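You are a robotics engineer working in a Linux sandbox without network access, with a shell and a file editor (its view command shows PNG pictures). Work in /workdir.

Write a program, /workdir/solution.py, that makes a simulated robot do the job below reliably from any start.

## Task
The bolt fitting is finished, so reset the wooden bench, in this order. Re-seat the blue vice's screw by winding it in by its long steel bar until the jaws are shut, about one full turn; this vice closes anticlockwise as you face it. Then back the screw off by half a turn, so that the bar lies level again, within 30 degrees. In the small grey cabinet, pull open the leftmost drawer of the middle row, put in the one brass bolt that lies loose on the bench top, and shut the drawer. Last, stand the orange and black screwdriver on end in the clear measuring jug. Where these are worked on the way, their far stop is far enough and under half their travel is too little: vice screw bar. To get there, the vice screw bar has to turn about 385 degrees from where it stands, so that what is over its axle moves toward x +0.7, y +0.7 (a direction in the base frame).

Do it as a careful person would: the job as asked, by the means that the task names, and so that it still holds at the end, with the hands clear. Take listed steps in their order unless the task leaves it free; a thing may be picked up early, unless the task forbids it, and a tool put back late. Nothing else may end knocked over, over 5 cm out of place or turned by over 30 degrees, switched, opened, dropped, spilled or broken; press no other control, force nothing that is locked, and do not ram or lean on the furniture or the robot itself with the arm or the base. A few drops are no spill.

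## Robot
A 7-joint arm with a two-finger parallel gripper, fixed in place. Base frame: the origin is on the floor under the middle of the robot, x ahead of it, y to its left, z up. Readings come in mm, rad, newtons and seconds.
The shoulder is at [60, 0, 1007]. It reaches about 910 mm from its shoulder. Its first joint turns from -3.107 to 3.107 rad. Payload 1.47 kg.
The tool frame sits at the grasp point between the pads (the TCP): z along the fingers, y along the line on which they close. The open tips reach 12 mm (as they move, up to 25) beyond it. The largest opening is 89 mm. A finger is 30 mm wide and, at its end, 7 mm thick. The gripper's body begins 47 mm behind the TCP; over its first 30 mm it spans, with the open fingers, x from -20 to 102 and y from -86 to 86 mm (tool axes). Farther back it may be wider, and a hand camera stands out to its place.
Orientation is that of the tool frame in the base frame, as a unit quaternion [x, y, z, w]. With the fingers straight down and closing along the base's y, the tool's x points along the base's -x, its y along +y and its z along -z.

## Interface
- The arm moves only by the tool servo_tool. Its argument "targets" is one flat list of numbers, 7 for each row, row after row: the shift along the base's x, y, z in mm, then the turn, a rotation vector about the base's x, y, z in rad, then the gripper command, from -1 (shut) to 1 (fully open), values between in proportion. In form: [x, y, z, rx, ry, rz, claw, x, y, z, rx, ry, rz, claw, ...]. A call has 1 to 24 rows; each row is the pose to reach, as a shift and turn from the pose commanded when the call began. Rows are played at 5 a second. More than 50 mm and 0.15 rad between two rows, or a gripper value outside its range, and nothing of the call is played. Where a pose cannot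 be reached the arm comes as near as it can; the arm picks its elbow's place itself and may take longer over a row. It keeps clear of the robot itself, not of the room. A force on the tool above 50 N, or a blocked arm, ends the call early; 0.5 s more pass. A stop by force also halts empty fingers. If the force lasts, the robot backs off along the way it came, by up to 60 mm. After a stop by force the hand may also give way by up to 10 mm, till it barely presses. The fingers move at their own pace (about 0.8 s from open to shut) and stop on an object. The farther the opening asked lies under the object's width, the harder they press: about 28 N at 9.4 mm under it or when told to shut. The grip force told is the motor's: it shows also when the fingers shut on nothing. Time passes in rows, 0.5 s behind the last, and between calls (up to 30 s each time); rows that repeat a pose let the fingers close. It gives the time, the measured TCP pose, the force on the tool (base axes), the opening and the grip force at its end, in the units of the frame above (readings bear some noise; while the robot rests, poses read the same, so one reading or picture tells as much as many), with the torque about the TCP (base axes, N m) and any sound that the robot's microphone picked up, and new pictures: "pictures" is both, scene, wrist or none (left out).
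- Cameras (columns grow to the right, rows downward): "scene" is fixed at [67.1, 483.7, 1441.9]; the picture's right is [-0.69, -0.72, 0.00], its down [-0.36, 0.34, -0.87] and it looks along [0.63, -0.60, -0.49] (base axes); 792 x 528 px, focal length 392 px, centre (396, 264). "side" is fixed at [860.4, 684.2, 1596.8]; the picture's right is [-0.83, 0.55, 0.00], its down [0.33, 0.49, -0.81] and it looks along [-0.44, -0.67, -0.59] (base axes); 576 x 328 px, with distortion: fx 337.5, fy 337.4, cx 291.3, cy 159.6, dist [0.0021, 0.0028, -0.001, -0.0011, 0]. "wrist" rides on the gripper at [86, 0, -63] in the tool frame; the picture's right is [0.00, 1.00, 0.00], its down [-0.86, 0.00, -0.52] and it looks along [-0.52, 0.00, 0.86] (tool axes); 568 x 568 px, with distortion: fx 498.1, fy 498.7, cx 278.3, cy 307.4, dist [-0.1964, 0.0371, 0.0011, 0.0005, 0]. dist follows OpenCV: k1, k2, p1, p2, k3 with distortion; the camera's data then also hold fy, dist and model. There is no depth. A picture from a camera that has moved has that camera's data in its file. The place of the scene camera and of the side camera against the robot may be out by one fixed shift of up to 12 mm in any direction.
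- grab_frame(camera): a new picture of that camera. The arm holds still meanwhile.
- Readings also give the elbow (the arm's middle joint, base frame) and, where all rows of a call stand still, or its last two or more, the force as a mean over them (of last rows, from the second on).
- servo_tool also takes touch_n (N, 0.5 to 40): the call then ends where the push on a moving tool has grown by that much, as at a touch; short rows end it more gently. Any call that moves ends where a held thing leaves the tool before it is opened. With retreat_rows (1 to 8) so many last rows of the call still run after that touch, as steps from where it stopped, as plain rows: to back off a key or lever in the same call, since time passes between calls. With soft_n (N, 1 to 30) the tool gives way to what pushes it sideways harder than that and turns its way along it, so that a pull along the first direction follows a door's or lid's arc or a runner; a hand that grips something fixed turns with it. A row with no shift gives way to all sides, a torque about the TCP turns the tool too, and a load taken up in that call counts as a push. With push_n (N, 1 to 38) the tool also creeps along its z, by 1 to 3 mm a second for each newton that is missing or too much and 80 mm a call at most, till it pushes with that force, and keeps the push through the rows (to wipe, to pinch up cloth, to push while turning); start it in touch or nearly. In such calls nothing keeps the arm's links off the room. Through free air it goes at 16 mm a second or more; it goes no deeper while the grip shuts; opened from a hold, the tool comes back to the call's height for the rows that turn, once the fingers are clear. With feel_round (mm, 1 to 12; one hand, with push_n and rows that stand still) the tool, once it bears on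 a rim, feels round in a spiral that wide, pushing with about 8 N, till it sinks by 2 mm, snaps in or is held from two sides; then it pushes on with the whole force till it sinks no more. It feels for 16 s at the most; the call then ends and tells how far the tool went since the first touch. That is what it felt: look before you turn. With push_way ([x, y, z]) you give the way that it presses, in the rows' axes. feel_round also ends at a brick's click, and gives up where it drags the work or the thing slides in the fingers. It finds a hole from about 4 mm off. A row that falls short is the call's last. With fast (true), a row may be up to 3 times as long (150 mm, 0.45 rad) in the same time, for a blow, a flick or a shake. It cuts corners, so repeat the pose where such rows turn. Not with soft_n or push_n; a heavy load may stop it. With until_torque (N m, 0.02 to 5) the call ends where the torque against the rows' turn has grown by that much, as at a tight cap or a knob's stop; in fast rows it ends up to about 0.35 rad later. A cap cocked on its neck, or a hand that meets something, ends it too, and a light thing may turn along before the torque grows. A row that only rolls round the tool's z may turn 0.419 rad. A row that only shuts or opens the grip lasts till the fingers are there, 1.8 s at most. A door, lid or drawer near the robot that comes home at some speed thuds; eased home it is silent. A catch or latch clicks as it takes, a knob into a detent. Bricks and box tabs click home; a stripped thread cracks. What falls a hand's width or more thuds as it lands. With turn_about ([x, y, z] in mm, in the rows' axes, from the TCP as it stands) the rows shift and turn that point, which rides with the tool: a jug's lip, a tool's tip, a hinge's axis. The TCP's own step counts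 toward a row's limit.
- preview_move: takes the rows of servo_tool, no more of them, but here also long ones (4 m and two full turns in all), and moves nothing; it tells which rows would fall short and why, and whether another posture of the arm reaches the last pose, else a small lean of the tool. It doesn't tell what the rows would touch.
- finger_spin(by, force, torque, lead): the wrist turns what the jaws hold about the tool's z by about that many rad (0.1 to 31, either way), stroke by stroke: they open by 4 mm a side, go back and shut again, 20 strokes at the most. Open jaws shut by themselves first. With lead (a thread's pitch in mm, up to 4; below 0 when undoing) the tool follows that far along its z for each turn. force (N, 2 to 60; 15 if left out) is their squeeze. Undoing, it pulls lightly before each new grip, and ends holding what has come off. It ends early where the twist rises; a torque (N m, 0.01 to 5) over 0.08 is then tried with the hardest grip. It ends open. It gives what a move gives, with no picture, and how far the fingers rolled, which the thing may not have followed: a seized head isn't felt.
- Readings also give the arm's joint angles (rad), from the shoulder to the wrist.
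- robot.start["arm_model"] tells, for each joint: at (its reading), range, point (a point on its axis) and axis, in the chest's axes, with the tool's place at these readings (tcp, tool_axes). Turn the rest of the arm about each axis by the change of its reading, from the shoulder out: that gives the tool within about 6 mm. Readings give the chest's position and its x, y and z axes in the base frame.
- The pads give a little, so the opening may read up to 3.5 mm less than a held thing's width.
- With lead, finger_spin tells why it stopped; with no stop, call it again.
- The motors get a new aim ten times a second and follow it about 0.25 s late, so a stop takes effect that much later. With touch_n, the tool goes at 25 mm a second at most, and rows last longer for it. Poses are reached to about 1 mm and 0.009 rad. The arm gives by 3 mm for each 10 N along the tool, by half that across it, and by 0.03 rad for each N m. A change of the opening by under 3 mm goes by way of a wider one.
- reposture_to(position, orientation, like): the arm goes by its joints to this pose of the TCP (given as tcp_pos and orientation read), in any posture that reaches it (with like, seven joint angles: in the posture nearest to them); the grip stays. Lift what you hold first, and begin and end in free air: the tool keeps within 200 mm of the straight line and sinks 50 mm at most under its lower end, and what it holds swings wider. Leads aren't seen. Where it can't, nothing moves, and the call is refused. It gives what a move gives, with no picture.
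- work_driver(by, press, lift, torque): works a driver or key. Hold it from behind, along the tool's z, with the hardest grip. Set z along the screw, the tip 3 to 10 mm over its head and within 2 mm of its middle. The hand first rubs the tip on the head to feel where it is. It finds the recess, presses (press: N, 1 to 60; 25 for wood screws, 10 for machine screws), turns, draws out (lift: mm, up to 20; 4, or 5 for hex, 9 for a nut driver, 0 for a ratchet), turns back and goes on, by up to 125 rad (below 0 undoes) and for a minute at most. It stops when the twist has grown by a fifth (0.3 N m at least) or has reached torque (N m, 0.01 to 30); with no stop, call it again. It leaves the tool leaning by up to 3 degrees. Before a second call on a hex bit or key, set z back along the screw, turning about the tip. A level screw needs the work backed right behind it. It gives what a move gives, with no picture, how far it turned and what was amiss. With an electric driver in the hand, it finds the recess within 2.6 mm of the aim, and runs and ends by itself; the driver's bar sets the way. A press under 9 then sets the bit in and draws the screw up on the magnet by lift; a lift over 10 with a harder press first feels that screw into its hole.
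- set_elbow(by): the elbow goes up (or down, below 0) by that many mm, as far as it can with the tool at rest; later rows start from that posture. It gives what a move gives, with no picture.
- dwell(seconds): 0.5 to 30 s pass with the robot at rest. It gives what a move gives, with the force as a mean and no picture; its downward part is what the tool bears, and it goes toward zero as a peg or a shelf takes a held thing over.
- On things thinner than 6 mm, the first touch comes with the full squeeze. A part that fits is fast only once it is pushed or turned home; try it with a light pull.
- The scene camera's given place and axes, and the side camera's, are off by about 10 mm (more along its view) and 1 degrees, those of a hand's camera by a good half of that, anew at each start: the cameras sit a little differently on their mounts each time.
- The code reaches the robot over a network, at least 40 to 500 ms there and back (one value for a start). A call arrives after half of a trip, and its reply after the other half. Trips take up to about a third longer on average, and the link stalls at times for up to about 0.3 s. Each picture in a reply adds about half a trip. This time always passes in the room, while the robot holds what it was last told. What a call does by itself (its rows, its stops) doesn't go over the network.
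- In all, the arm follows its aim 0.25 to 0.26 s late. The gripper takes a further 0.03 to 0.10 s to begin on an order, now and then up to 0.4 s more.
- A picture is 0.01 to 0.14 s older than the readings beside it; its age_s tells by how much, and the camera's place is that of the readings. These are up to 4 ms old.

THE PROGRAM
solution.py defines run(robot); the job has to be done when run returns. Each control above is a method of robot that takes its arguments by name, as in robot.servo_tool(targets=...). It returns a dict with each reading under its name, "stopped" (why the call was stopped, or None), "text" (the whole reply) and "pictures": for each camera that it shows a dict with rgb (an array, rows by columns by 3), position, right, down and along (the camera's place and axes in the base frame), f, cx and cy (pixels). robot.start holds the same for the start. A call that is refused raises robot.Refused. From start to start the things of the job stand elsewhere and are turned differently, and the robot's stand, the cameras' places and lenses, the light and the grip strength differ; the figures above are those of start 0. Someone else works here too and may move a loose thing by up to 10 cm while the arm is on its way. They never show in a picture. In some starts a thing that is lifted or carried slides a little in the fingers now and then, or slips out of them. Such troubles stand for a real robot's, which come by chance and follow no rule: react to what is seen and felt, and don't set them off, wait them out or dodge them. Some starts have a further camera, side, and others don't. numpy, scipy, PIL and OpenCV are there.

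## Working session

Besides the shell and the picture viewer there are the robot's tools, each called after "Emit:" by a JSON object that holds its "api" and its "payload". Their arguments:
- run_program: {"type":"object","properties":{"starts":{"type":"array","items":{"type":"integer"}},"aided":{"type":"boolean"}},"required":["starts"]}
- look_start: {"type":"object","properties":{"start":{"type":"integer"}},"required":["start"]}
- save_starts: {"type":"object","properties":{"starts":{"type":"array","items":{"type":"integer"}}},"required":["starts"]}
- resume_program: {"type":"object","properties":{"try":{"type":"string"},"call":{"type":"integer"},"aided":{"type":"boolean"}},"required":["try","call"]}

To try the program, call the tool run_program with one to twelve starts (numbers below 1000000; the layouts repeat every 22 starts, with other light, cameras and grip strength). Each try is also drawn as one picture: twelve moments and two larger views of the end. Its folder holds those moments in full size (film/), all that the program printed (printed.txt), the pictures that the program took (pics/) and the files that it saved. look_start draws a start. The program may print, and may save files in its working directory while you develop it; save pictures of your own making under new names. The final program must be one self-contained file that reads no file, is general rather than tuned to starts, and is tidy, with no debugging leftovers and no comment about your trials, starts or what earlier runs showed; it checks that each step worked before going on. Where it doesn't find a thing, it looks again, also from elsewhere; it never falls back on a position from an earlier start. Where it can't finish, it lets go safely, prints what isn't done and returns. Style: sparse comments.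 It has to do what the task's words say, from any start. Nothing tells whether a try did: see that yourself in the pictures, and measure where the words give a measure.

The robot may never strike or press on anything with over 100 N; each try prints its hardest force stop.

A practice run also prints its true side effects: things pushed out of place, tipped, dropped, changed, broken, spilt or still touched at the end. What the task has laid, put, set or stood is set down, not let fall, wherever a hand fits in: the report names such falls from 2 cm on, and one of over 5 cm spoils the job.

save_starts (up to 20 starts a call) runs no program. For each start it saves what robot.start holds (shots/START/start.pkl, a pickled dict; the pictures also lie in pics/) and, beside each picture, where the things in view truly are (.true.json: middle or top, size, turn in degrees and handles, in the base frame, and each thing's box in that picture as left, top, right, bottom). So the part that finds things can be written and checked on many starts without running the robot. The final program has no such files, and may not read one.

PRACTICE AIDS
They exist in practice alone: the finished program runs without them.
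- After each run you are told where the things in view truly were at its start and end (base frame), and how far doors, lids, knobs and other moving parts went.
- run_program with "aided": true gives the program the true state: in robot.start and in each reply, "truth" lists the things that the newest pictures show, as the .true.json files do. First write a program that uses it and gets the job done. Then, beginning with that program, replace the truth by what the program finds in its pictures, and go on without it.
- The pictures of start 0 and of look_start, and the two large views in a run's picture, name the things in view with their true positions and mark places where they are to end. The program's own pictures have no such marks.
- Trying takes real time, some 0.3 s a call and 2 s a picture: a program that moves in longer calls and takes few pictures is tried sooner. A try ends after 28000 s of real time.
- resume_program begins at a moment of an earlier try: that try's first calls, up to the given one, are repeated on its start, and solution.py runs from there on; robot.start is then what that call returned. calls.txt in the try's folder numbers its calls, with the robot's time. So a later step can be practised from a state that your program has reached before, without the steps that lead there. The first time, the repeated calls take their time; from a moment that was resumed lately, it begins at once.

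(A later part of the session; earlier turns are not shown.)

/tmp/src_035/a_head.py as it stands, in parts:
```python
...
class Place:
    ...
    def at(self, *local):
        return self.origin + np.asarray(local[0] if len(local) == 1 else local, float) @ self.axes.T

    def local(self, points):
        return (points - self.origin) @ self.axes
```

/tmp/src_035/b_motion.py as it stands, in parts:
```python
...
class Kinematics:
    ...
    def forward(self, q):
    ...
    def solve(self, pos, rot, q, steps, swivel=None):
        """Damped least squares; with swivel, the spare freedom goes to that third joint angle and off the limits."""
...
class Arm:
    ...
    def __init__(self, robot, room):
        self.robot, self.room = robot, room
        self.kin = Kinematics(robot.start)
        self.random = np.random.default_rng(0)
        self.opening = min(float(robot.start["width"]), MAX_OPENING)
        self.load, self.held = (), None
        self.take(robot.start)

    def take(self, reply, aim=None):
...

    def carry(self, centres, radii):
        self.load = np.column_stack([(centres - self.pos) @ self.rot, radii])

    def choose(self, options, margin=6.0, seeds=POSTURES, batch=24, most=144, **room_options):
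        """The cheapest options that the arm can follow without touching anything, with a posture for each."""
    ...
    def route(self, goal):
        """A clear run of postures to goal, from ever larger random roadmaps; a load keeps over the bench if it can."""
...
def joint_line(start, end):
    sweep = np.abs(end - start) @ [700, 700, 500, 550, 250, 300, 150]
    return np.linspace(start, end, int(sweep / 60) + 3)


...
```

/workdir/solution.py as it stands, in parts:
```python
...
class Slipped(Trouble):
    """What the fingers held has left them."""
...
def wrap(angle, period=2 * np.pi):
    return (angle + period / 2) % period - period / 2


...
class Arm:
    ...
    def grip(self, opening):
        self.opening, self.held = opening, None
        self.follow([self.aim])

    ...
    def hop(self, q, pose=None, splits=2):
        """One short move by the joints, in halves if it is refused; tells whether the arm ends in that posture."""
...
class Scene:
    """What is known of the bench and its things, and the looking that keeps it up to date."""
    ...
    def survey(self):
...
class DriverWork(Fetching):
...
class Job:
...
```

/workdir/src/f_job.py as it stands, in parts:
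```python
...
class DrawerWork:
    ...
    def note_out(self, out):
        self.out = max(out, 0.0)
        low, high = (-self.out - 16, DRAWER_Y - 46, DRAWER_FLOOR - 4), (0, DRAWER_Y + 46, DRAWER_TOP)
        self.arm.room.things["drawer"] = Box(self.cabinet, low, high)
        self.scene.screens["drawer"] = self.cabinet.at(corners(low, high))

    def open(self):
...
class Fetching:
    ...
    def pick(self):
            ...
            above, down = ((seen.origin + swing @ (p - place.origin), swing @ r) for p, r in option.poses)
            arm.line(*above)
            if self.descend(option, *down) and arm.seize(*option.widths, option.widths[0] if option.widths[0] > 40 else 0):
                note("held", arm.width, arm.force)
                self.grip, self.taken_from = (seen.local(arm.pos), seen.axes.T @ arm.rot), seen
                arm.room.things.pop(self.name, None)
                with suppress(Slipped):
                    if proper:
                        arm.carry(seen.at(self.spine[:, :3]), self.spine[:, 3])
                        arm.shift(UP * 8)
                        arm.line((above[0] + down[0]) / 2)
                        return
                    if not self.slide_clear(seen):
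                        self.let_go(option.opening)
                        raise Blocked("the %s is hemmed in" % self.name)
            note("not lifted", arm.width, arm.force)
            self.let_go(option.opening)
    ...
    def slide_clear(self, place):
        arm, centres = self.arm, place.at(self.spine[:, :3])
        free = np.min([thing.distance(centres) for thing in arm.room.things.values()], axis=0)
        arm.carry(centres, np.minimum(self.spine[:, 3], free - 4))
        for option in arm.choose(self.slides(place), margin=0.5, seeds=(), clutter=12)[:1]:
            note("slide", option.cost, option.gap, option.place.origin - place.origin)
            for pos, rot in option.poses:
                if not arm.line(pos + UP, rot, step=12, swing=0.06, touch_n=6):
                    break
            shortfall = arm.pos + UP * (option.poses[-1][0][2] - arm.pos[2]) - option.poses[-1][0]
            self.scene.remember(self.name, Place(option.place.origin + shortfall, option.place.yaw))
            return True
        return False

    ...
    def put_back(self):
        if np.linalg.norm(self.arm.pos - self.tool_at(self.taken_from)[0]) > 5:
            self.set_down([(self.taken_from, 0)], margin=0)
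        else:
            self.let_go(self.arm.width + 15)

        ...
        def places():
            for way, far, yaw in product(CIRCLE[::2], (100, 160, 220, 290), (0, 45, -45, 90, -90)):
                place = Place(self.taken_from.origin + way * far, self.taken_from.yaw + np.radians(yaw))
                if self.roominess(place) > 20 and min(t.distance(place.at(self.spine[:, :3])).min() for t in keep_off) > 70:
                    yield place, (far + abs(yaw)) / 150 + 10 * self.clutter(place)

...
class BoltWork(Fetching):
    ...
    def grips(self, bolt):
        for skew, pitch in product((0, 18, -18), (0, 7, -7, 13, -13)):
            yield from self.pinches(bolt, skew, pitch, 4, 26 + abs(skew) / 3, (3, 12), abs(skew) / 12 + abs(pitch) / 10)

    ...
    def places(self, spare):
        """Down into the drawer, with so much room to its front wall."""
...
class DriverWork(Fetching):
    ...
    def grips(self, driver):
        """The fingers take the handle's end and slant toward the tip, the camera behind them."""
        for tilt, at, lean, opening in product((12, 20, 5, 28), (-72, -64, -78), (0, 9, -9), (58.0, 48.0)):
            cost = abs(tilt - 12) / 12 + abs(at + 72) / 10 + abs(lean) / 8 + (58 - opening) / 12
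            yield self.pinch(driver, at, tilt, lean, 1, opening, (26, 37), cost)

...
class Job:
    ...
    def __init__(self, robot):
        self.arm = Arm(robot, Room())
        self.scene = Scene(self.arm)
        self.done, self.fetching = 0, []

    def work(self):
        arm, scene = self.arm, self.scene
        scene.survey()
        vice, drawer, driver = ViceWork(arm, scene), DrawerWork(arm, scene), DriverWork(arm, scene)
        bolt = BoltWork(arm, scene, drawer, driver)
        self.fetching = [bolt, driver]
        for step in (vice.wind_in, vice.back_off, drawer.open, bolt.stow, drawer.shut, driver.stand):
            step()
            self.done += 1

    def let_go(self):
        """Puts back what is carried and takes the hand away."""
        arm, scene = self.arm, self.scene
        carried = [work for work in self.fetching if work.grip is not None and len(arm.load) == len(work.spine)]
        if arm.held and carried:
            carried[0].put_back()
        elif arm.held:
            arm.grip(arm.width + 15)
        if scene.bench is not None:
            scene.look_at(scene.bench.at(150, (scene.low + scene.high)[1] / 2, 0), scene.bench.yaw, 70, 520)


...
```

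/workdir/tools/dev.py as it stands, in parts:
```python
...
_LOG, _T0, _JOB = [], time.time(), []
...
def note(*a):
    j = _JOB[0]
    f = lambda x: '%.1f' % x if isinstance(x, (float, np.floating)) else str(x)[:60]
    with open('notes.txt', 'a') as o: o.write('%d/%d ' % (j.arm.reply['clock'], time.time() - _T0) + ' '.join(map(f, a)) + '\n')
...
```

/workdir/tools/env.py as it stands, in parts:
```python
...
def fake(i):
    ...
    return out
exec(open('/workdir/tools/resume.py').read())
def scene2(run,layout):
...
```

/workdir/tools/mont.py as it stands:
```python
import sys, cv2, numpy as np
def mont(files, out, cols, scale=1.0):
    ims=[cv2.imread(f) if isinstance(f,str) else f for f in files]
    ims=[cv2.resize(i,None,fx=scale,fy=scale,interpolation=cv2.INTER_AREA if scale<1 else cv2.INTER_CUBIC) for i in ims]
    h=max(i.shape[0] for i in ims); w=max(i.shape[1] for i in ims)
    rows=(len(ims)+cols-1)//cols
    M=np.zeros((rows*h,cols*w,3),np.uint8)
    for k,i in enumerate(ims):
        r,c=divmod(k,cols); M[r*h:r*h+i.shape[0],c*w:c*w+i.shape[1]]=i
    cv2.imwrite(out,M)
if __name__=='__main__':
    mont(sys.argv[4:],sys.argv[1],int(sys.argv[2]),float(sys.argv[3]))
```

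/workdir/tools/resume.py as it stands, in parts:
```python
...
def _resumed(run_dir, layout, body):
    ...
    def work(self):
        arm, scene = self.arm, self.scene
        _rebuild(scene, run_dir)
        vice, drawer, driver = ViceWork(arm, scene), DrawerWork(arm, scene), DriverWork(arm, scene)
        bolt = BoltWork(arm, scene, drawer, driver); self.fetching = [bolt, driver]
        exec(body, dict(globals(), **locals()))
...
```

```bash
cd /workdir && python3 - <<'E'
def rep(p,a,b,n=1):
    s=open(p).read(); assert s.count(a)==n,(p,a,s.count(a)); open(p,'w').write(s.replace(a,b))
F='src/f_job.py'
rep(F,'''        carried = [work for work in self.fetching if work.grip is not None and len(arm.load) == len(work.spine)]
        if arm.held and carried:
            carried[0].put_back()
''','''        if arm.held and len(arm.load):
            arm.carrier.put_back()
''')
rep(F,'''        self.fetching = [bolt, driver]
''','')
rep(F,"        self.done, self.fetching = 0, []\n","        self.done = 0\n")
rep(F,"arm.carry(seen.at(self.spine[:, :3]), self.spine[:, 3])","arm.carry(self, seen.at(self.spine[:, :3]), self.spine[:, 3])")
rep(F,"arm.carry(centres, np.minimum","arm.carry(self, centres, np.minimum")
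B='src/b_motion.py'
rep(B,'''    def carry(self, centres, radii):
        self.load = np.column_stack([(centres - self.pos) @ self.rot, radii])
''','''    def carry(self, carrier, centres, radii):
        self.carrier, self.load = carrier, np.column_stack([(centres - self.pos) @ self.rot, radii])
''')
rep(B,"        self.load, self.held = (), None\n        self.take(robot.start)","        self.load, self.held, self.carrier = (), None, None\n        self.take(robot.start)")
rep('tools/resume.py',"; self.fetching = [bolt, driver]","")
rep('/tmp/t32.py',"arm.carry(centres","arm.carry(W,centres")
E
cat > /tmp/t33.py <<'E'
exec(open('/workdir/tools/env.py').read())
for i in map(int,sys.argv[1:]):
    arm,sc,B=fake(i); D=DrawerWork(arm,sc); D.note_out(121); W=BoltWork(arm,sc,D,None); cab=sc.cabinet; P=sc.loose['bolt']
    f=arm.choose(list(W.grips(P)),7,without=('bolt',))
    if not f: print(i,'hold'); continue
    o=f[0]; arm.pos,arm.rot=o.poses[1]; arm.width=6; arm.carry(W,P.at(W.spine[:,:3]),W.spine[:,3])
    mid=(o.poses[0][0]+o.poses[1][0])/2; arm.q=arm.kin.solve(mid[None],arm.rot[None],o.q[None],10)[0][0]
    g=arm.choose(list(W.places(13)),3,without=('drawer',))[0]; R=arm.route(g.q)
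    qs=np.vstack([joint_line(a,b) for a,b in zip(R,R[1:])]); p=arm.kin.forward(qs)[0]; L=cab.local(p)
    hops=sum(int(np.abs((b-a)/arm.STRIDE).max())+1 for a,b in zip(R,R[1:]))
    print(i,'hops',hops,'dq',(g.q-arm.q).round(1),'jug %d'%np.linalg.norm((p-sc.loose['jug'].origin)[:,:2],axis=1).min(),'x %d..%d y %d..%d z<%d'%(L[:,0].min(),L[:,0].max(),L[:,1].min(),L[:,1].max(),L[:,2].max()))
E
python3 /tmp/t33.py $(seq 0 21)
```

```text
0 hops 2 dq [-0.5 -0.   0.1 -0.5 -0.1  0.4 -0.3] jug 101 x -269..-85 y 145..338 z<332
1 hops 4 dq [ 0.2  0.6 -1.  -1.2  0.6  0.7  2.6] jug 152 x -235..-85 y 145..346 z<312
2 hops 2 dq [-0.5 -0.   0.1 -0.5 -0.1  0.4 -0.3] jug 101 x -270..-85 y 145..338 z<332
3 hops 2 dq [-0.8  0.2  0.9 -0.7 -0.5  0.5 -0.1] jug 104 x -234..-85 y 145..304 z<279
4 hops 2 dq [-0.4  0.1  0.1 -0.6 -0.1  0.5 -0.3] jug 100 x -278..-85 y 145..344 z<291
5 hops 2 dq [-0.5 -0.   0.1 -0.5 -0.1  0.4 -0.3] jug 101 x -270..-85 y 145..338 z<332
6 hold
7 hops 3 dq [-0.9  0.2  0.9 -0.7 -0.5  0.5 -0.1] jug 83 x -281..-85 y 145..379 z<260
8 hops 4 dq [-1.1  0.1  0.9 -0.6 -0.3  0.4 -0.2] jug 86 x -273..-85 y 145..363 z<258
9 hops 2 dq [-0.8  0.2  0.9 -0.7 -0.5  0.5 -0.1] jug 104 x -235..-85 y 145..304 z<279
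10 hops 2 dq [-0.5 -0.   0.1 -0.5 -0.1  0.4 -0.3] jug 101 x -270..-85 y 145..338 z<332
11 hops 2 dq [-0.4  0.1  0.1 -0.6 -0.1  0.5 -0.3] jug 100 x -278..-85 y 145..344 z<291
12 hops 2 dq [-0.5 -0.   0.1 -0.5 -0.1  0.4 -0.3] jug 101 x -270..-85 y 145..338 z<332
13 hops 2 dq [-0.5 -0.   0.1 -0.5 -0.1  0.4 -0.3] jug 101 x -270..-85 y 145..338 z<332
14 hops 3 dq [-0.4 -0.1  0.  -0.4 -0.1  0.4 -0.4] jug 83 x -248..-85 y 145..356 z<258
15 hops 2 dq [-0.4  0.1  0.1 -0.6 -0.1  0.5 -0.3] jug 100 x -278..-85 y 145..344 z<291
16 hops 3 dq [-0.4 -0.1  0.  -0.4 -0.1  0.4 -0.4] jug 83 x -248..-85 y 145..356 z<258
17 hops 3 dq [-1.1  0.1  0.9 -0.5 -0.3  0.4 -0.2] jug 92 x -282..-85 y 145..358 z<258
18 hops 2 dq [-0.8  0.2  0.9 -0.6 -0.5  0.5 -0.1] jug 104 x -235..-85 y 145..304 z<279
19 hops 3 dq [-0.4 -0.1  0.  -0.4 -0.1  0.4 -0.4] jug 83 x -248..-85 y 145..356 z<258
20 hops 2 dq [-0.4 -0.2  0.  -0.3 -0.1  0.4 -0.3] jug 109 x -235..-85 y 145..301 z<305
21 hops 2 dq [-0.8  0.2  0.9 -0.7 -0.5  0.5 -0.1] jug 105 x -235..-85 y 145..304 z<279
```

```bash
cd /workdir && cat > tools/drop.py <<'E'

_rng = np.random.default_rng()
_DROPS = {'bolt': 3, 'screwdriver': 2}
_travel = Arm.travel
def _t(self, option):
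    name = self.carrier.name if self.held and self.carrier else None
    if _DROPS.get(name, 0) > 0 and not hasattr(option, 'place'):
        route = self.route(option.q)
        if route is not None:
            _DROPS[name] -= 1
            qs = np.vstack([np.linspace(a, b, 12)[1:] for a, b in zip(route, route[1:])])
            k = int(len(qs) * (_rng.uniform(0.55, 0.9) if name == 'bolt' else _rng.uniform(0.2, 0.98)))
            for q in list(qs[2:k:3]) + [qs[k]]:
                if np.abs(q - self.q).max() > 0.3 or q is not None and (q == qs[k]).all(): self.hop(q)
            note('DROP', name, _JOB[0].scene.cabinet.local(self.tip))
            w = self.width; self.grip(w + 8); self.grip(0); self.load = ()
            raise Slipped('test')
    return _travel(self, option)
Arm.travel = _t
def _work(self):
    arm, scene = self.arm, self.scene
    scene.survey()
    drawer, driver = DrawerWork(arm, scene), DriverWork(arm, scene)
    bolt = BoltWork(arm, scene, drawer, driver); self.done = 2
    for step in (drawer.open, bolt.stow, drawer.shut, driver.stand):
        try: step()
        except Trouble: raise
        except Exception:
            import traceback; traceback.print_exc(); raise
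        self.done += 1
Job.work = _work
_n0 = Scene.note
def _n1(self, name, *a):
    p = _n0(self, name, *a)
    if p is not None and name != 'jug': note('at', name, self.cabinet.local(p.origin)[:2], float(np.degrees(wrap(p.yaw - self.cabinet.yaw))))
    return p
Scene.note = _n1
E
cat > tools/d.sh <<'E'
#!/bin/sh
for r in "$@"; do echo "== $r"; cut -c1-110 /workdir/runs/$r/notes.txt | grep -E "DROP| at |make room|no clear way to [ta].[e ] ?[^p]|not lifted|slide|held|replanning|floor|within|stands|brass|find (bolt|screwdriver) None|bench -?[0-9][0-9]|bench [5-9]" | sed 's/np.float[0-9]*//g; s/stopped in row.*/STOP/; s/reach .* no clear way to/NOWAY/; s/\(held\|not lifted\|floor\) \([-0-9.]*\) .*/\1 \2/; s/find \([a-z]*\) None.*/no \1/; s/screwdriver/sd/' | cut -d' ' -f2- | uniq | tr '\n' ';' | tr -s ' '; echo; cat /workdir/runs/$r/printed.txt; done
E
cat src/*.py tools/dev.py tools/drop.py > solution.py; python3 -c "import ast;ast.parse(open('solution.py').read())"
```

```text
(no output)
```

Emit:
{"api": "run_program", "payload": {"starts": [242,245,247,249,257,262], "aided": true}}

```text
start 242: the program ran to its end; ended at 940 s after 530 calls; force stops 0; side effects: none; picture: runs/039_start242/film.png
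truly, at the start (base frame, mm): vice screw bar middle [602.0, 303.0, 886.0], turned to 385.0 degrees (shut 0.0, open 200.0); middle left small parts cabinet drawer middle [706.0, -330.0, 977.0], slid to 0.0 (shut 0.0, open 125.0); brass bolt middle [597.0, -3.0, 844.0], turned -45.0 degrees; middle left small parts cabinet drawer inside top [707.0, -331.0, 949.0], turned -135.0 degrees; cross screwdriver middle [395.0, -165.0, 855.0], turned -61.0 degrees; measuring jug middle [725.0, -74.0, 912.0], turned -45.0 degrees
truly, at the end (base frame, mm): vice screw bar middle [602.0, 303.0, 886.0], turned to 385.0 degrees (shut 0.0, open 200.0); middle left small parts cabinet drawer middle [706.0, -330.0, 977.0], slid to -0.0 (shut 0.0, open 125.0); brass bolt middle [679.0, -309.0, 953.0], turned 137.0 degrees; middle left small parts cabinet drawer inside top [707.0, -331.0, 949.0], turned -135.0 degrees; cross screwdriver middle [683.0, -34.0, 943.0], turned -32.0 degrees; measuring jug middle [725.0, -74.0, 912.0], turned -45.0 degrees; top second small parts cabinet drawer middle [638.0, -399.0, 1074.0], slid to 0.0 (shut 0.0, open 125.0); top left small parts cabinet drawer middle [706.0, -330.0, 1074.0], slid to 0.0 (shut 0.0, open 125.0); top third small parts cabinet drawer middle [569.0, -468.0, 1074.0], slid to 0.0 (shut 0.0, open 125.0); middle second small parts cabinet drawer middle [638.0, -399.0, 977.0], slid to 0.0 (shut 0.0, open 125.0); middle third small parts cabinet drawer middle [569.0, -468.0, 977.0], slid to 0.0 (shut 0.0, open 125.0); top right small parts cabinet drawer middle [501.0, -536.0, 1074.0], slid to 0.0 (shut 0.0, open 125.0); blank brass plaque middle [388.0, -359.0, 841.0], turned -37.0 degrees; bottom second small parts cabinet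 drawer middle [638.0, -399.0, 880.0], slid to 0.0 (shut 0.0, open 125.0); bottom left small parts cabinet drawer middle [706.0, -330.0, 880.0], slid to 0.0 (shut 0.0, open 125.0); middle right small parts cabinet drawer middle [501.0, -536.0, 977.0], slid to 0.0 (shut 0.0, open 125.0)
truly, parts that move: vice screw bar turns from 0 (shut) to 200 (open) degrees: 385 at the start, 385 to 385 on the way, 385 at the end; middle left small parts cabinet drawer slides from 0 (shut) to 125 (open) mm: 0 at the start, 0 to 119.3 on the way, -0 at the end; top second small parts cabinet drawer slides from 0 (shut) to 125 (open) mm: 0 at the start, 0 to 0 on the way, 0 at the end; top third small parts cabinet drawer slides from 0 (shut) to 125 (open) mm: 0 at the start, 0 to 0 on the way, 0 at the end; top left small parts cabinet drawer slides from 0 (shut) to 125 (open) mm: 0 at the start, 0 to 0 on the way, 0 at the end; top right small parts cabinet drawer slides from 0 (shut) to 125 (open) mm: 0 at the start, 0 to 0 on the way, 0 at the end; calico polishing mop turns from 0 (shut) to 360 (open) degrees: 0 at the start, 0 to 0 on the way, 0 at the end; polisher switch turns from 0 (shut) to 90 (open) degrees: 0 at the start, 0 to 0 on the way, 0 at the end
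Done: the bench is reset.

start 245: the program ran to its end; ended at 450 s after 277 calls; force stops 0; side effects: bolt on the floor; bolt was dropped, not set down; picture: runs/039_start245/film.png
truly, at the start (base frame, mm): vice screw bar middle [637.0, 268.0, 886.0], turned to 385.0 degrees (shut 0.0, open 200.0); middle left small parts cabinet drawer middle [742.0, -366.0, 977.0], slid to 0.0 (shut 0.0, open 125.0); brass bolt middle [632.0, -38.0, 844.0], turned -45.0 degrees; middle left small parts cabinet drawer inside top [743.0, -367.0, 949.0], turned -135.0 degrees; cross screwdriver middle [501.0, -196.0, 855.0], turned -32.0 degrees; measuring jug middle [760.0, -109.0, 912.0], turned -45.0 degrees
truly, at the end (base frame, mm): vice screw bar middle [637.0, 268.0, 886.0], turned to 385.0 degrees (shut 0.0, open 200.0); middle left small parts cabinet drawer middle [742.0, -366.0, 977.0], slid to -0.0 (shut 0.0, open 125.0); brass bolt middle [-59.0, 589.0, 4.0], turned -150.0 degrees; middle left small parts cabinet drawer inside top [743.0, -367.0, 949.0], turned -135.0 degrees; cross screwdriver middle [501.0, -196.0, 855.0], turned -32.0 degrees; measuring jug middle [760.0, -109.0, 912.0], turned -45.0 degrees
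truly, parts that move: vice screw bar turns from 0 (shut) to 200 (open) degrees: 385 at the start, 385 to 385 on the way, 385 at the end; middle left small parts cabinet drawer slides from 0 (shut) to 125 (open) mm: 0 at the start, 0 to 120.1 on the way, -0 at the end; top second small parts cabinet drawer slides from 0 (shut) to 125 (open) mm: 0 at the start, 0 to 0 on the way, 0 at the end; top third small parts cabinet drawer slides from 0 (shut) to 125 (open) mm: 0 at the start, 0 to 0 on the way, 0 at the end; top left small parts cabinet drawer slides from 0 (shut) to 125 (open) mm: 0 at the start, 0 to 0 on the way, 0 at the end; top right small parts cabinet drawer slides from 0 (shut) to 125 (open) mm: 0 at the start, 0 to 0 on the way, 0 at the end; calico polishing mop turns from 0 (shut) to 360 (open) degrees: 0 at the start, 0 to 0 on the way, 0 at the end; middle right small parts cabinet drawer slides from 0 (shut) to 125 (open) mm: 0 at the start, 0 to 0 on the way, 0 at the end
Stopped: the bolt can't be found. Not done: putting the bolt in; shutting the drawer; standing the screwdriver in the jug.

start 247: the program ran to its end; ended at 725 s after 415 calls; force stops 0; side effects: none; picture: runs/039_start247/film.png
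truly, at the start (base frame, mm): vice screw bar middle [602.0, 303.0, 886.0], turned to 385.0 degrees (shut 0.0, open 200.0); middle left small parts cabinet drawer middle [706.0, -330.0, 977.0], slid to 0.0 (shut 0.0, open 125.0); brass bolt middle [597.0, -3.0, 844.0], turned -45.0 degrees; cross screwdriver middle [483.0, -40.0, 855.0], turned 96.0 degrees; measuring jug middle [725.0, -74.0, 912.0], turned -45.0 degrees
truly, at the end (base frame, mm): vice screw bar middle [602.0, 303.0, 886.0], turned to 385.0 degrees (shut 0.0, open 200.0); middle left small parts cabinet drawer middle [706.0, -330.0, 977.0], slid to -0.0 (shut 0.0, open 125.0); brass bolt middle [553.0, 27.0, 844.0], turned 60.0 degrees; middle left small parts cabinet drawer inside top [707.0, -331.0, 949.0], turned -135.0 degrees; cross screwdriver middle [536.0, -40.0, 855.0], turned 92.0 degrees; measuring jug middle [725.0, -74.0, 912.0], turned -45.0 degrees
truly, parts that move: vice screw bar turns from 0 (shut) to 200 (open) degrees: 385 at the start, 385 to 385 on the way, 385 at the end; middle left small parts cabinet drawer slides from 0 (shut) to 125 (open) mm: 0 at the start, 0 to 121 on the way, -0 at the end; top second small parts cabinet drawer slides from 0 (shut) to 125 (open) mm: 0 at the start, 0 to 0 on the way, 0 at the end; top third small parts cabinet drawer slides from 0 (shut) to 125 (open) mm: 0 at the start, 0 to 0 on the way, 0 at the end; top left small parts cabinet drawer slides from 0 (shut) to 125 (open) mm: 0 at the start, 0 to 0 on the way, 0 at the end; top right small parts cabinet drawer slides from 0 (shut) to 125 (open) mm: 0 at the start, 0 to 0 on the way, 0 at the end; calico polishing mop turns from 0 (shut) to 360 (open) degrees: 0 at the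 start, 0 to 0 on the way, 0 at the end; middle right small parts cabinet drawer slides from 0 (shut) to 125 (open) mm: 0 at the start, 0 to 0 on the way, 0 at the end
Stopped: the bolt can't be gripped. Not done: putting the bolt in; shutting the drawer; standing the screwdriver in the jug.

start 249: the program ran to its end; ended at 671 s after 393 calls; force stops 0; side effects: none; picture: runs/039_start249/film.png
truly, at the start (base frame, mm): vice screw bar middle [602.0, 232.0, 886.0], turned to 385.0 degrees (shut 0.0, open 200.0); middle left small parts cabinet drawer middle [706.0, -401.0, 977.0], slid to 0.0 (shut 0.0, open 125.0); brass bolt middle [597.0, -74.0, 844.0], turned -45.0 degrees; middle left small parts cabinet drawer inside top [707.0, -402.0, 949.0], turned -135.0 degrees; cross screwdriver middle [525.0, -191.0, 855.0], turned 158.0 degrees; measuring jug middle [725.0, -145.0, 912.0], turned -45.0 degrees
truly, at the end (base frame, mm): vice screw bar middle [602.0, 232.0, 886.0], turned to 385.0 degrees (shut 0.0, open 200.0); middle left small parts cabinet drawer middle [706.0, -401.0, 977.0], slid to -0.0 (shut 0.0, open 125.0); brass bolt middle [683.0, -375.0, 953.0], turned -42.0 degrees; middle left small parts cabinet drawer inside top [707.0, -402.0, 949.0], turned -135.0 degrees; cross screwdriver middle [688.0, -102.0, 944.0], turned -22.0 degrees; measuring jug middle [728.0, -140.0, 912.0], turned -45.0 degrees; top second small parts cabinet drawer middle [638.0, -470.0, 1074.0], slid to 0.0 (shut 0.0, open 125.0); top left small parts cabinet drawer middle [706.0, -401.0, 1074.0], slid to 0.0 (shut 0.0, open 125.0); top third small parts cabinet drawer middle [569.0, -539.0, 1074.0], slid to 0.0 (shut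 0.0, open 125.0); middle second small parts cabinet drawer middle [638.0, -470.0, 977.0], slid to 0.0 (shut 0.0, open 125.0); brass bolt middle [711.0, -390.0, 953.0], turned -47.0 degrees; middle third small parts cabinet drawer middle [569.0, -539.0, 977.0], slid to 0.0 (shut 0.0, open 125.0); blank brass plaque middle [387.0, -430.0, 841.0], turned -37.0 degrees; top right small parts cabinet drawer middle [500.0, -607.0, 1074.0], slid to 0.0 (shut 0.0, open 125.0); bottom second small parts cabinet drawer middle [638.0, -470.0, 880.0], slid to 0.0 (shut 0.0, open 125.0); bottom left small parts cabinet drawer middle [706.0, -401.0, 880.0], slid to 0.0 (shut 0.0, open 125.0)
truly, parts that move: vice screw bar turns from 0 (shut) to 200 (open) degrees: 385 at the start, 385 to 385 on the way, 385 at the end; middle left small parts cabinet drawer slides from 0 (shut) to 125 (open) mm: 0 at the start, 0 to 121.9 on the way, -0 at the end; top second small parts cabinet drawer slides from 0 (shut) to 125 (open) mm: 0 at the start, 0 to 0 on the way, 0 at the end; top left small parts cabinet drawer slides from 0 (shut) to 125 (open) mm: 0 at the start, 0 to 0 on the way, 0 at the end; top third small parts cabinet drawer slides from 0 (shut) to 125 (open) mm: 0 at the start, 0 to 0 on the way, 0 at the end; top right small parts cabinet drawer slides from 0 (shut) to 125 (open) mm: 0 at the start, 0 to 0 on the way, 0 at the end; middle second small parts cabinet drawer slides from 0 (shut) to 125 (open) mm: 0 at the start, 0 to 0 on the way, 0 at the end; middle right small parts cabinet drawer slides from 0 (shut) to 125 (open) mm: 0 at the start, 0 to 0 on the way, 0 at the end
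Done: the bench is reset.

start 257: the program ran to its end; ended at 560 s after 359 calls; force stops 0; side effects: bolt was dropped, not set down; picture: runs/039_start257/film.png
truly, at the start (base frame, mm): vice screw bar middle [673.0, 303.0, 886.0], turned to 385.0 degrees (shut 0.0, open 200.0); middle left small parts cabinet drawer middle [777.0, -330.0, 977.0], slid to 0.0 (shut 0.0, open 125.0); brass bolt middle [668.0, -3.0, 844.0], turned -45.0 degrees; cross screwdriver middle [483.0, -225.0, 855.0], turned -73.0 degrees; measuring jug middle [795.0, -74.0, 912.0], turned -45.0 degrees
truly, at the end (base frame, mm): vice screw bar middle [673.0, 303.0, 886.0], turned to 385.0 degrees (shut 0.0, open 200.0); middle left small parts cabinet drawer middle [777.0, -330.0, 977.0], slid to -0.0 (shut 0.0, open 125.0); brass bolt middle [756.0, -305.0, 953.0], turned 132.0 degrees; cross screwdriver middle [757.0, -33.0, 944.0], turned -17.0 degrees; measuring jug middle [795.0, -74.0, 912.0], turned -45.0 degrees; top second small parts cabinet drawer middle [708.0, -399.0, 1074.0], slid to 0.0 (shut 0.0, open 125.0); top left small parts cabinet drawer middle [777.0, -330.0, 1074.0], slid to 0.0 (shut 0.0, open 125.0); middle second small parts cabinet drawer middle [708.0, -399.0, 977.0], slid to 0.0 (shut 0.0, open 125.0); top third small parts cabinet drawer middle [640.0, -468.0, 1074.0], slid to 0.0 (shut 0.0, open 125.0); blank brass plaque middle [458.0, -359.0, 841.0], turned -37.0 degrees; brass bolt middle [782.0, -319.0, 953.0], turned -47.0 degrees; middle third small parts cabinet drawer middle [640.0, -468.0, 977.0], slid to 0.0 (shut 0.0, open 125.0); orange oilstone middle [289.0, -331.0, 859.0], turned -41.0 degrees;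 bottom second small parts cabinet drawer middle [708.0, -399.0, 880.0], slid to 0.0 (shut 0.0, open 125.0); bottom left small parts cabinet drawer middle [777.0, -330.0, 880.0], slid to 0.0 (shut 0.0, open 125.0); top right small parts cabinet drawer middle [571.0, -536.0, 1074.0], slid to 0.0 (shut 0.0, open 125.0)
truly, parts that move: vice screw bar turns from 0 (shut) to 200 (open) degrees: 385 at the start, 385 to 385 on the way, 385 at the end; middle left small parts cabinet drawer slides from 0 (shut) to 125 (open) mm: 0 at the start, 0 to 120.9 on the way, -0 at the end; top right small parts cabinet drawer slides from 0 (shut) to 125 (open) mm: 0 at the start, 0 to 0 on the way, 0 at the end; top third small parts cabinet drawer slides from 0 (shut) to 125 (open) mm: 0 at the start, 0 to 0 on the way, 0 at the end; top second small parts cabinet drawer slides from 0 (shut) to 125 (open) mm: 0 at the start, 0 to 0 on the way, 0 at the end; middle right small parts cabinet drawer slides from 0 (shut) to 125 (open) mm: 0 at the start, 0 to 0 on the way, 0 at the end; middle third small parts cabinet drawer slides from 0 (shut) to 125 (open) mm: 0 at the start, 0 to 0 on the way, 0 at the end; top left small parts cabinet drawer slides from 0 (shut) to 125 (open) mm: 0 at the start, 0 to 0 on the way, 0 at the end
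Done: the bench is reset.

start 262: the program ran to its end; ended at 316 s after 251 calls; force stops 0; side effects: none; picture: runs/039_start262/film.png
truly, at the start (base frame, mm): vice screw bar middle [161.0, 690.0, 886.0], turned to 385.0 degrees (shut 0.0, open 200.0); middle left small parts cabinet drawer middle [683.0, 315.0, 977.0], slid to 0.0 (shut 0.0, open 125.0); brass bolt middle [374.0, 470.0, 844.0], turned 0.0 degrees; cross screwdriver middle [342.0, 329.0, 855.0], turned 46.0 degrees; measuring jug middle [515.0, 510.0, 912.0], turned 0.0 degrees
truly, at the end (base frame, mm): vice screw bar middle [161.0, 690.0, 886.0], turned to 385.0 degrees (shut 0.0, open 200.0); middle left small parts cabinet drawer middle [683.0, 315.0, 977.0], slid to -0.0 (shut 0.0, open 125.0); brass bolt middle [655.0, 350.0, 953.0], turned -173.0 degrees; middle left small parts cabinet drawer inside top [685.0, 315.0, 949.0], turned -90.0 degrees; cross screwdriver middle [412.0, 422.0, 921.0], turned -124.0 degrees; measuring jug middle [517.0, 513.0, 912.0], turned -2.0 degrees
truly, parts that move: vice screw bar turns from 0 (shut) to 200 (open) degrees: 385 at the start, 385 to 385 on the way, 385 at the end; middle left small parts cabinet drawer slides from 0 (shut) to 125 (open) mm: 0 at the start, 0 to 119.6 on the way, -0 at the end; top second small parts cabinet drawer slides from 0 (shut) to 125 (open) mm: 0 at the start, 0 to 0 on the way, 0 at the end; top left small parts cabinet drawer slides from 0 (shut) to 125 (open) mm: 0 at the start, 0 to 0 on the way, 0 at the end; top third small parts cabinet drawer slides from 0 (shut) to 125 (open) mm: 0 at the start, 0 to 0 on the way, 0 at the end; top right small parts cabinet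 drawer slides from 0 (shut) to 125 (open) mm: 0 at the start, 0 to 0 on the way, 0 at the end; middle second small parts cabinet drawer slides from 0 (shut) to 125 (open) mm: 0 at the start, 0 to 0 on the way, 0 at the end; middle right small parts cabinet drawer slides from 0 (shut) to 125 (open) mm: 0 at the start, 0 to 0 on the way, 0 at the end
Stopped: the screwdriver can't be found. Not done: standing the screwdriver in the jug.
```

```bash
cd /workdir && sh tools/d.sh 039_start242 039_start245 039_start247 039_start249 039_start257 039_start262
```

```text
== 039_start242
at bolt [-234. 301.4] 0.4;at sd [-262.7 44.2] -16.5;at bolt [-233.7 299.8] 0.9;held 6.0;DROP bolt [-132.6 179.4 253.7];brass 548.0 557.0;no bolt;at bolt [-361.9 356.8] 168.5;at bolt [-359.9 356.5] 169.4;held 5.8;not lifted 0.0;at bolt [-360.2 356.2] 171.2;held 5.8;not lifted 0.0;at bolt [-360. 354.8] 172.4;not lifted 0.0;at bolt [-360.6 353.2] 172.9;not lifted 0.0;at bolt [-360.6 350.4] 172.2;held 5.3;not lifted 0.0;at bolt [-361.2 347.6] 171.8;held 5.6;not lifted 0.0;at bolt [-361.2 347.2] 172.5;not lifted 0.0;at bolt [-360.2 348.1] 174.1;held 5.2;DROP bolt [-153.4 246.5 214. ];brass 548.0 556.0;at bolt [-225.5 133.7] 86.8;held 6.0;DROP bolt [-188.6 254.5 186.4];brass 548.0 554.0;at bolt [-146.1 265. ] 97.3;NOWAY the bolt;held 5.1;slide 1.8 10.0 [-95.3 55. 0. ];not lifted 0.0;at bolt [-222.2 246.7] 109.7;held 5.4;over floor 23.3;brass 548.0 809.0;at sd [-264.2 42.1] -17.3;held 34.1;DROP sd [-269.8 154.6 153.8];at sd [-259.8 64.7] -52.9;held 33.4;DROP sd [-239.6 222.9 189.4];no sd;replanning;no sd;at sd [-331.6 154.8] -57.4;at sd [-333.8 153.8] -59.0;held 33.7;floor -3.7;within 1.3;stands [-60. -2.6 189.8];
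Done: the bench is reset.
== 039_start245
at bolt [-234.4 300.8] 0.1;at sd [-217.1 96.9] 12.7;at bolt [-235. 300.5] 0.3;held 9.5;DROP bolt [-190.6 406. 245. ];brass 573.0 565.0;at bolt [-288.1 358.9] 49.7;held 6.1;DROP bolt [-164.8 253.8 248.9];brass 573.0 564.0;no bolt;make room None;no bolt;
Stopped: the bolt can't be found. Not done: putting the bolt in; shutting the drawer; standing the screwdriver in the jug.
== 039_start247
at bolt [-235.4 299.4] 0.5;at sd [-290.6 192.8] 141.4;at bolt [-235.5 299.8] 1.1;held 5.1;DROP bolt [-197.1 306.6 197. ];brass 609.0 596.0;no bolt;at bolt [-336.5 329.9] 18.8;held 6.2;DROP bolt [-137.1 252.2 217.8];brass 609.0 603.0;at bolt [-78.1 236.4] 77.9;NOWAY the bolt;make room [-78.1 236.4 0. ];at bolt [-78. 236.] 77.6;held 5.9;at bolt [-289.2 290.1] 104.1;bench 8.8 [-0.2 0.4 0.4];not lifted 25.9;at bolt [-288.7 290.3] 105.6;bench 8.9 [ 0.6 -0.7 0.6];not lifted 26.1;at bolt [-288.8 290. ] 105.5;bench 8.5 [ 0.1 -0.7 0.6];not lifted 25.9;at bolt [-289. 290.4] 105.5;bench 8.7 [ 0.1 0.7 -0.2];not lifted 26.1;at bolt [-288.7 290.1] 105.3;bench 8.9 [-0.7 0.3 0.5];not lifted 25.9;at bolt [-288.8 290.2] 105.3;bench 8.5 [ 0.2 -0.1 0.8];not lifted 26.1;at bolt [-288.6 289.6] 105.0;bench 8.8 [-0.1 0. 0.4];not lifted 26.1;at bolt [-289.2 290.4] 105.4;bench 8.6 [-1. -0.2 0.4];not lifted 26.1;make room [-289.2 290.4 0. ];at bolt [-289. 290.1] 104.1;bench 8.5 [0.4 0. 1.2];not lifted 26.5;at bolt [-288.9 290.1] 105.3;bench 8.9 [ 0.4 -0.1 0. ];not lifted 26.6;at bolt [-288.9 290.3] 105.0;bench 8.8 [0.7 0. 0.8];not lifted 26.2;at bolt [-288.9 290. ] 105.1;bench 8.5 [-0.2 0.4 0.6];not lifted 26.0;at bolt [-288.7 290.3] 105.4;bench 8.4 [-0.6 0.1 0.5];not lifted 26.6;at bolt [-289.1 290.4] 105.4;bench 8.5 [ 0.2 0.3 -0.1];not lifted 26.4;at bolt [-289. 290.2]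 105.4;bench 8.4 [ 0. -0.3 0.7];not lifted 26.4;at bolt [-289.1 290.5] 105.1;bench 8.2 [-0.1 -0.6 1. ];not lifted 26.4;
Stopped: the bolt can't be gripped. Not done: putting the bolt in; shutting the drawer; standing the screwdriver in the jug.
== 039_start249
at bolt [-234.3 301.6] 0.2;at sd [-204.2 167.3] -157.2;at bolt [-234.6 301. ] 0.2;held 9.6;DROP bolt [-200.3 258.3 223.6];brass 587.0 588.0;at bolt [-235.2 252.5] -1.5;held 5.6;DROP bolt [-125.5 233.7 210.4];brass 587.0 583.0;at bolt [-99.7 247.3] 10.7;NOWAY the bolt;held 6.1;slide 2.4 9.4 [-95.3 55. 0. ];not lifted 6.1;at bolt [-205.9 219.4] 10.2;not lifted 0.0;at bolt [-206.7 224.5] 13.9;held 5.8;DROP bolt [-185.9 236.8 252.5];brass 587.0 582.0;at bolt [-221.8 226.3] 114.7;held 5.7;over floor 24.9;brass 587.0 863.0;at sd [-204.4 166.9] -156.6;held 33.3;DROP sd [-171.4 143.6 122.3];no sd;at sd [-235.1 113. ] -152.8;held 33.7;DROP sd [-198.7 252.3 244.2];at sd [-222.5 262.2] -170.8;NOWAY the sd;held 5.8;slide 2.7 4.0 [-52. -30. 0.];not lifted 5.8;at sd [-238.6 205.9] 143.9;held 30.2;floor -7.1;within 1.0;stands [-62. -1.5 194.5];
Done: the bench is reset.
== 039_start257
at bolt [-234.6 299.1] 0.8;at sd [-208.1 10.1] -27.9;at bolt [-235.4 299. ] 0.8;held 9.9;DROP bolt [-98.3 194.5 234.6];brass 590.0 586.0;at bolt [-208.5 204.4] -3.9;held 5.9;DROP bolt [-119.4 217.3 259.7];brass 590.0 583.0;at bolt [-176. 239.3] 62.4;NOWAY the bolt;held 5.7;slide 1.3 6.5 [-52. 30. 0.];not lifted 5.7;at bolt [-231.8 224.8] 125.3;held 5.9;DROP bolt [-185.9 311.8 210.2];brass 590.0 586.0;at bolt [-328.5 270.4] 131.8;held 4.8;over floor 24.5;brass 590.0 865.0;at sd [-208.5 8.9] -29.2;held 33.5;DROP sd [-238.2 126.1 129.7];at sd [-217.4 42.8] -53.3;held 34.1;DROP sd [-220.7 208.2 190.6];at sd [-140.3 74.6] -161.9;NOWAY the sd;held 5.9;slide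 1.9 10.0 [-52. -30. 0.];not lifted 5.9;at sd [-156.8 15.7] -113.5;held 30.0;floor -3.6;within 1.3;stands [-58.4 -2.8 194.7];
Done: the bench is reset.
== 039_start262
at bolt [-235.3 300.5] 1.1;at sd [-267. 158.6] 44.4;at bolt [-234.9 300.3] 0.1;held 5.2;DROP bolt [-102.2 174.1 242.4];brass 594.0 878.0;at sd [-267. 159.] 44.7;held 33.6;DROP sd [-197.9 238.8 288.7];no sd;replanning;no sd;
Stopped: the screwdriver can't be found. Not done: standing the screwdriver in the jug.
```

```bash
cd /workdir && ls runs/039_start262/pics/*wrist.png | tail -22 | head -12 > /tmp/l; python3 tools/mont.py view/a.png 4 0.55 $(head -8 /tmp/l)
```

```text
(no output)
```

View /workdir/view/a.png

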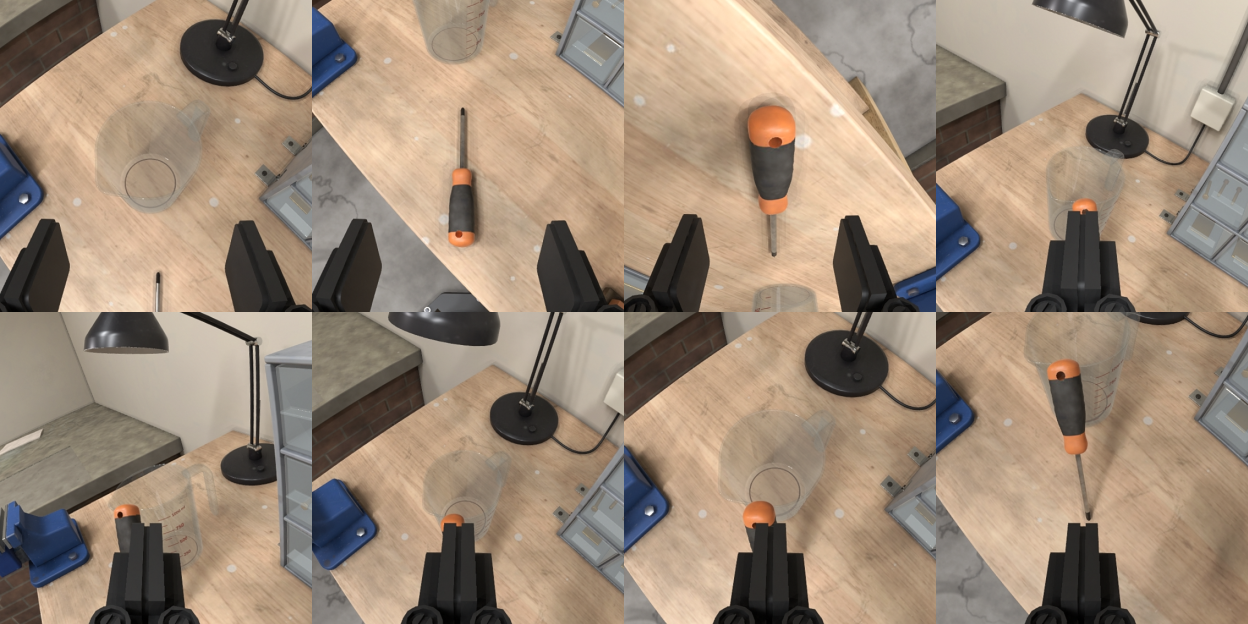

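```bash
cd /workdir && cat > solution.py <<'E'
import numpy as np
def run(robot):
    cur=[np.array(robot.start['tcp_pos'])]; home=cur[0].copy(); print('touch',home,robot.start['ft_force'])
    def go(p,op,n=1,**k):
        d=p-cur[0]; r=robot.servo_tool(targets=[float(v) for i in range(n) for v in (*(d*(i+1)/n),0,0,0,2*op/89-1)],**k)
        cur[0]=np.array(r['tcp_pos']) if r['stopped'] else p; return r
    for dz in (-1,0,0.5,1,1.5,2,2.5,-1.5,-1,-0.5,'push','push',0.5,1,1.5):
        if dz=='push':
            go(home+[0,0,1],26); c=2*26/89-1
            r=robot.servo_tool(targets=[0,0,0,0,0,0,c]*4+[0,0,0,0,0,0,-1]*5,push_n=3,push_way=[0,0,-1]); cur[0]=np.array(r['tcp_pos'])
        else:
            go(home+[0,0,dz],26); r=go(home+[0,0,dz],0)
        a=go(home+[0,0,14],0); b=robot.dwell(seconds=15)
        print(dz,'z',r['tcp_pos'][2],'fz',r['ft_force'][2],'w',r['width'],'lift',a['width'],'15s',b['width'])
        go(home+[0,0,1],0,2); go(home+[0,0,1],26)
E
```

```text
(no output)
```

Emit:
{"api": "resume_program", "payload": {"try": "035_start225", "call": 106}}

```text
start 225: the program ran to its end; ended at 604 s after 90 calls; force stops 0; side effects: none; picture: runs/040_start225/film.png
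truly, at the start (base frame, mm): vice screw bar middle [602.0, 303.0, 886.0], turned to 385.0 degrees (shut 0.0, open 200.0); middle left small parts cabinet drawer middle [706.0, -331.0, 977.0], slid to 0.0 (shut 0.0, open 125.0); brass bolt middle [597.0, -3.0, 844.0], turned -45.0 degrees; middle left small parts cabinet drawer inside top [707.0, -332.0, 949.0], turned -135.0 degrees; cross screwdriver middle [483.0, -40.0, 855.0], turned 96.0 degrees; measuring jug middle [725.0, -74.0, 912.0], turned -45.0 degrees
truly, at the end (base frame, mm): vice screw bar middle [604.0, 301.0, 886.0], turned to 181.0 degrees (shut 0.0, open 200.0); middle left small parts cabinet drawer middle [620.0, -244.0, 977.0], slid to 122.1 (shut 0.0, open 125.0); brass bolt middle [596.0, 7.0, 844.0], turned -43.0 degrees; middle left small parts cabinet drawer inside top [621.0, -245.0, 949.0], turned -135.0 degrees; cross screwdriver middle [483.0, -40.0, 855.0], turned 96.0 degrees; measuring jug middle [725.0, -74.0, 912.0], turned -45.0 degrees; left finishing bench drawer middle [651.0, -109.0, 701.0], slid to 0.0 (shut 0.0, open 425.0); vice jaw middle [657.0, 248.0, 910.0], slid to 3.0 (shut 0.0, open 80.0); bottom left small parts cabinet drawer middle [706.0, -331.0, 880.0], slid to 0.0 (shut 0.0, open 125.0); blank brass plaque middle [707.0, -332.0, 853.0], turned -45.0 degrees; desk lamp middle [918.0, -126.0, 1068.0], turned -135.0 degrees; bottom second small parts cabinet drawer middle [638.0, -399.0, 880.0], slid to 0.0 (shut 0.0, open 125.0); blank brass plaque middle [639.0, -400.0, 853.0], turned -45.0 degrees; top left small parts cabinet drawer middle [706.0, -331.0, 1074.0], slid to 0.0 (shut 0.0, open 125.0); middle second small parts cabinet drawer middle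 [638.0, -399.0, 977.0], slid to 0.0 (shut 0.0, open 125.0); blank brass plaque middle [387.0, -359.0, 841.0], turned -37.0 degrees
truly, parts that move: vice screw bar turns from 0 (shut) to 200 (open) degrees: 385 at the start, -0 to 385 on the way, 181 at the end; middle left small parts cabinet drawer slides from 0 (shut) to 125 (open) mm: 0 at the start, 0 to 122.1 on the way, 122.1 at the end; top second small parts cabinet drawer slides from 0 (shut) to 125 (open) mm: 0 at the start, 0 to 0 on the way, 0 at the end; top third small parts cabinet drawer slides from 0 (shut) to 125 (open) mm: 0 at the start, 0 to 0 on the way, 0 at the end; top left small parts cabinet drawer slides from 0 (shut) to 125 (open) mm: 0 at the start, 0 to 0 on the way, 0 at the end; top right small parts cabinet drawer slides from 0 (shut) to 125 (open) mm: 0 at the start, 0 to 0 on the way, 0 at the end; calico polishing mop turns from 0 (shut) to 360 (open) degrees: 0 at the start, 0 to 0 on the way, 0 at the end; middle right small parts cabinet drawer slides from 0 (shut) to 125 (open) mm: 0 at the start, 0 to 0 on the way, 0 at the end
touch [5.980e+02 2.000e-01 8.651e+02] [-0.2, -0.2, -0.4]
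-1 z 864.8 fz 1.7 w 5.9 lift 5.9 15s 0.0
0 z 865.4 fz 0.6 w 6.1 lift 6.1 15s 6.1
0.5 z 867.0 fz 1.5 w 5.5 lift 5.1 15s 5.1
1 z 865.3 fz 0.2 w 6.1 lift 6.1 15s 6.1
1.5 z 867.1 fz 1.0 w 5.2 lift 5.2 15s 5.2
2 z 867.8 fz 1.1 w 5.5 lift 5.5 15s 5.2
2.5 z 871.0 fz 4.7 w 0.0 lift 0.0 15s 0.0
-1.5 z 864.9 fz 3.6 w 5.9 lift 5.9 15s 5.9
-1 z 865.1 fz 1.7 w 5.7 lift 5.7 15s 5.7
-0.5 z 864.9 fz 3.1 w 6.2 lift 6.2 15s 6.2
push z 864.7 fz 2.1 w 6.2 lift 6.2 15s 6.2
push z 864.8 fz 2.9 w 5.9 lift 5.9 15s 5.9
0.5 z 865.2 fz -0.3 w 6.0 lift 6.0 15s 6.0
1 z 865.2 fz -0.1 w 6.2 lift 6.2 15s 6.2
1.5 z 864.9 fz 0.3 w 5.4 lift 5.4 15s 5.4
```

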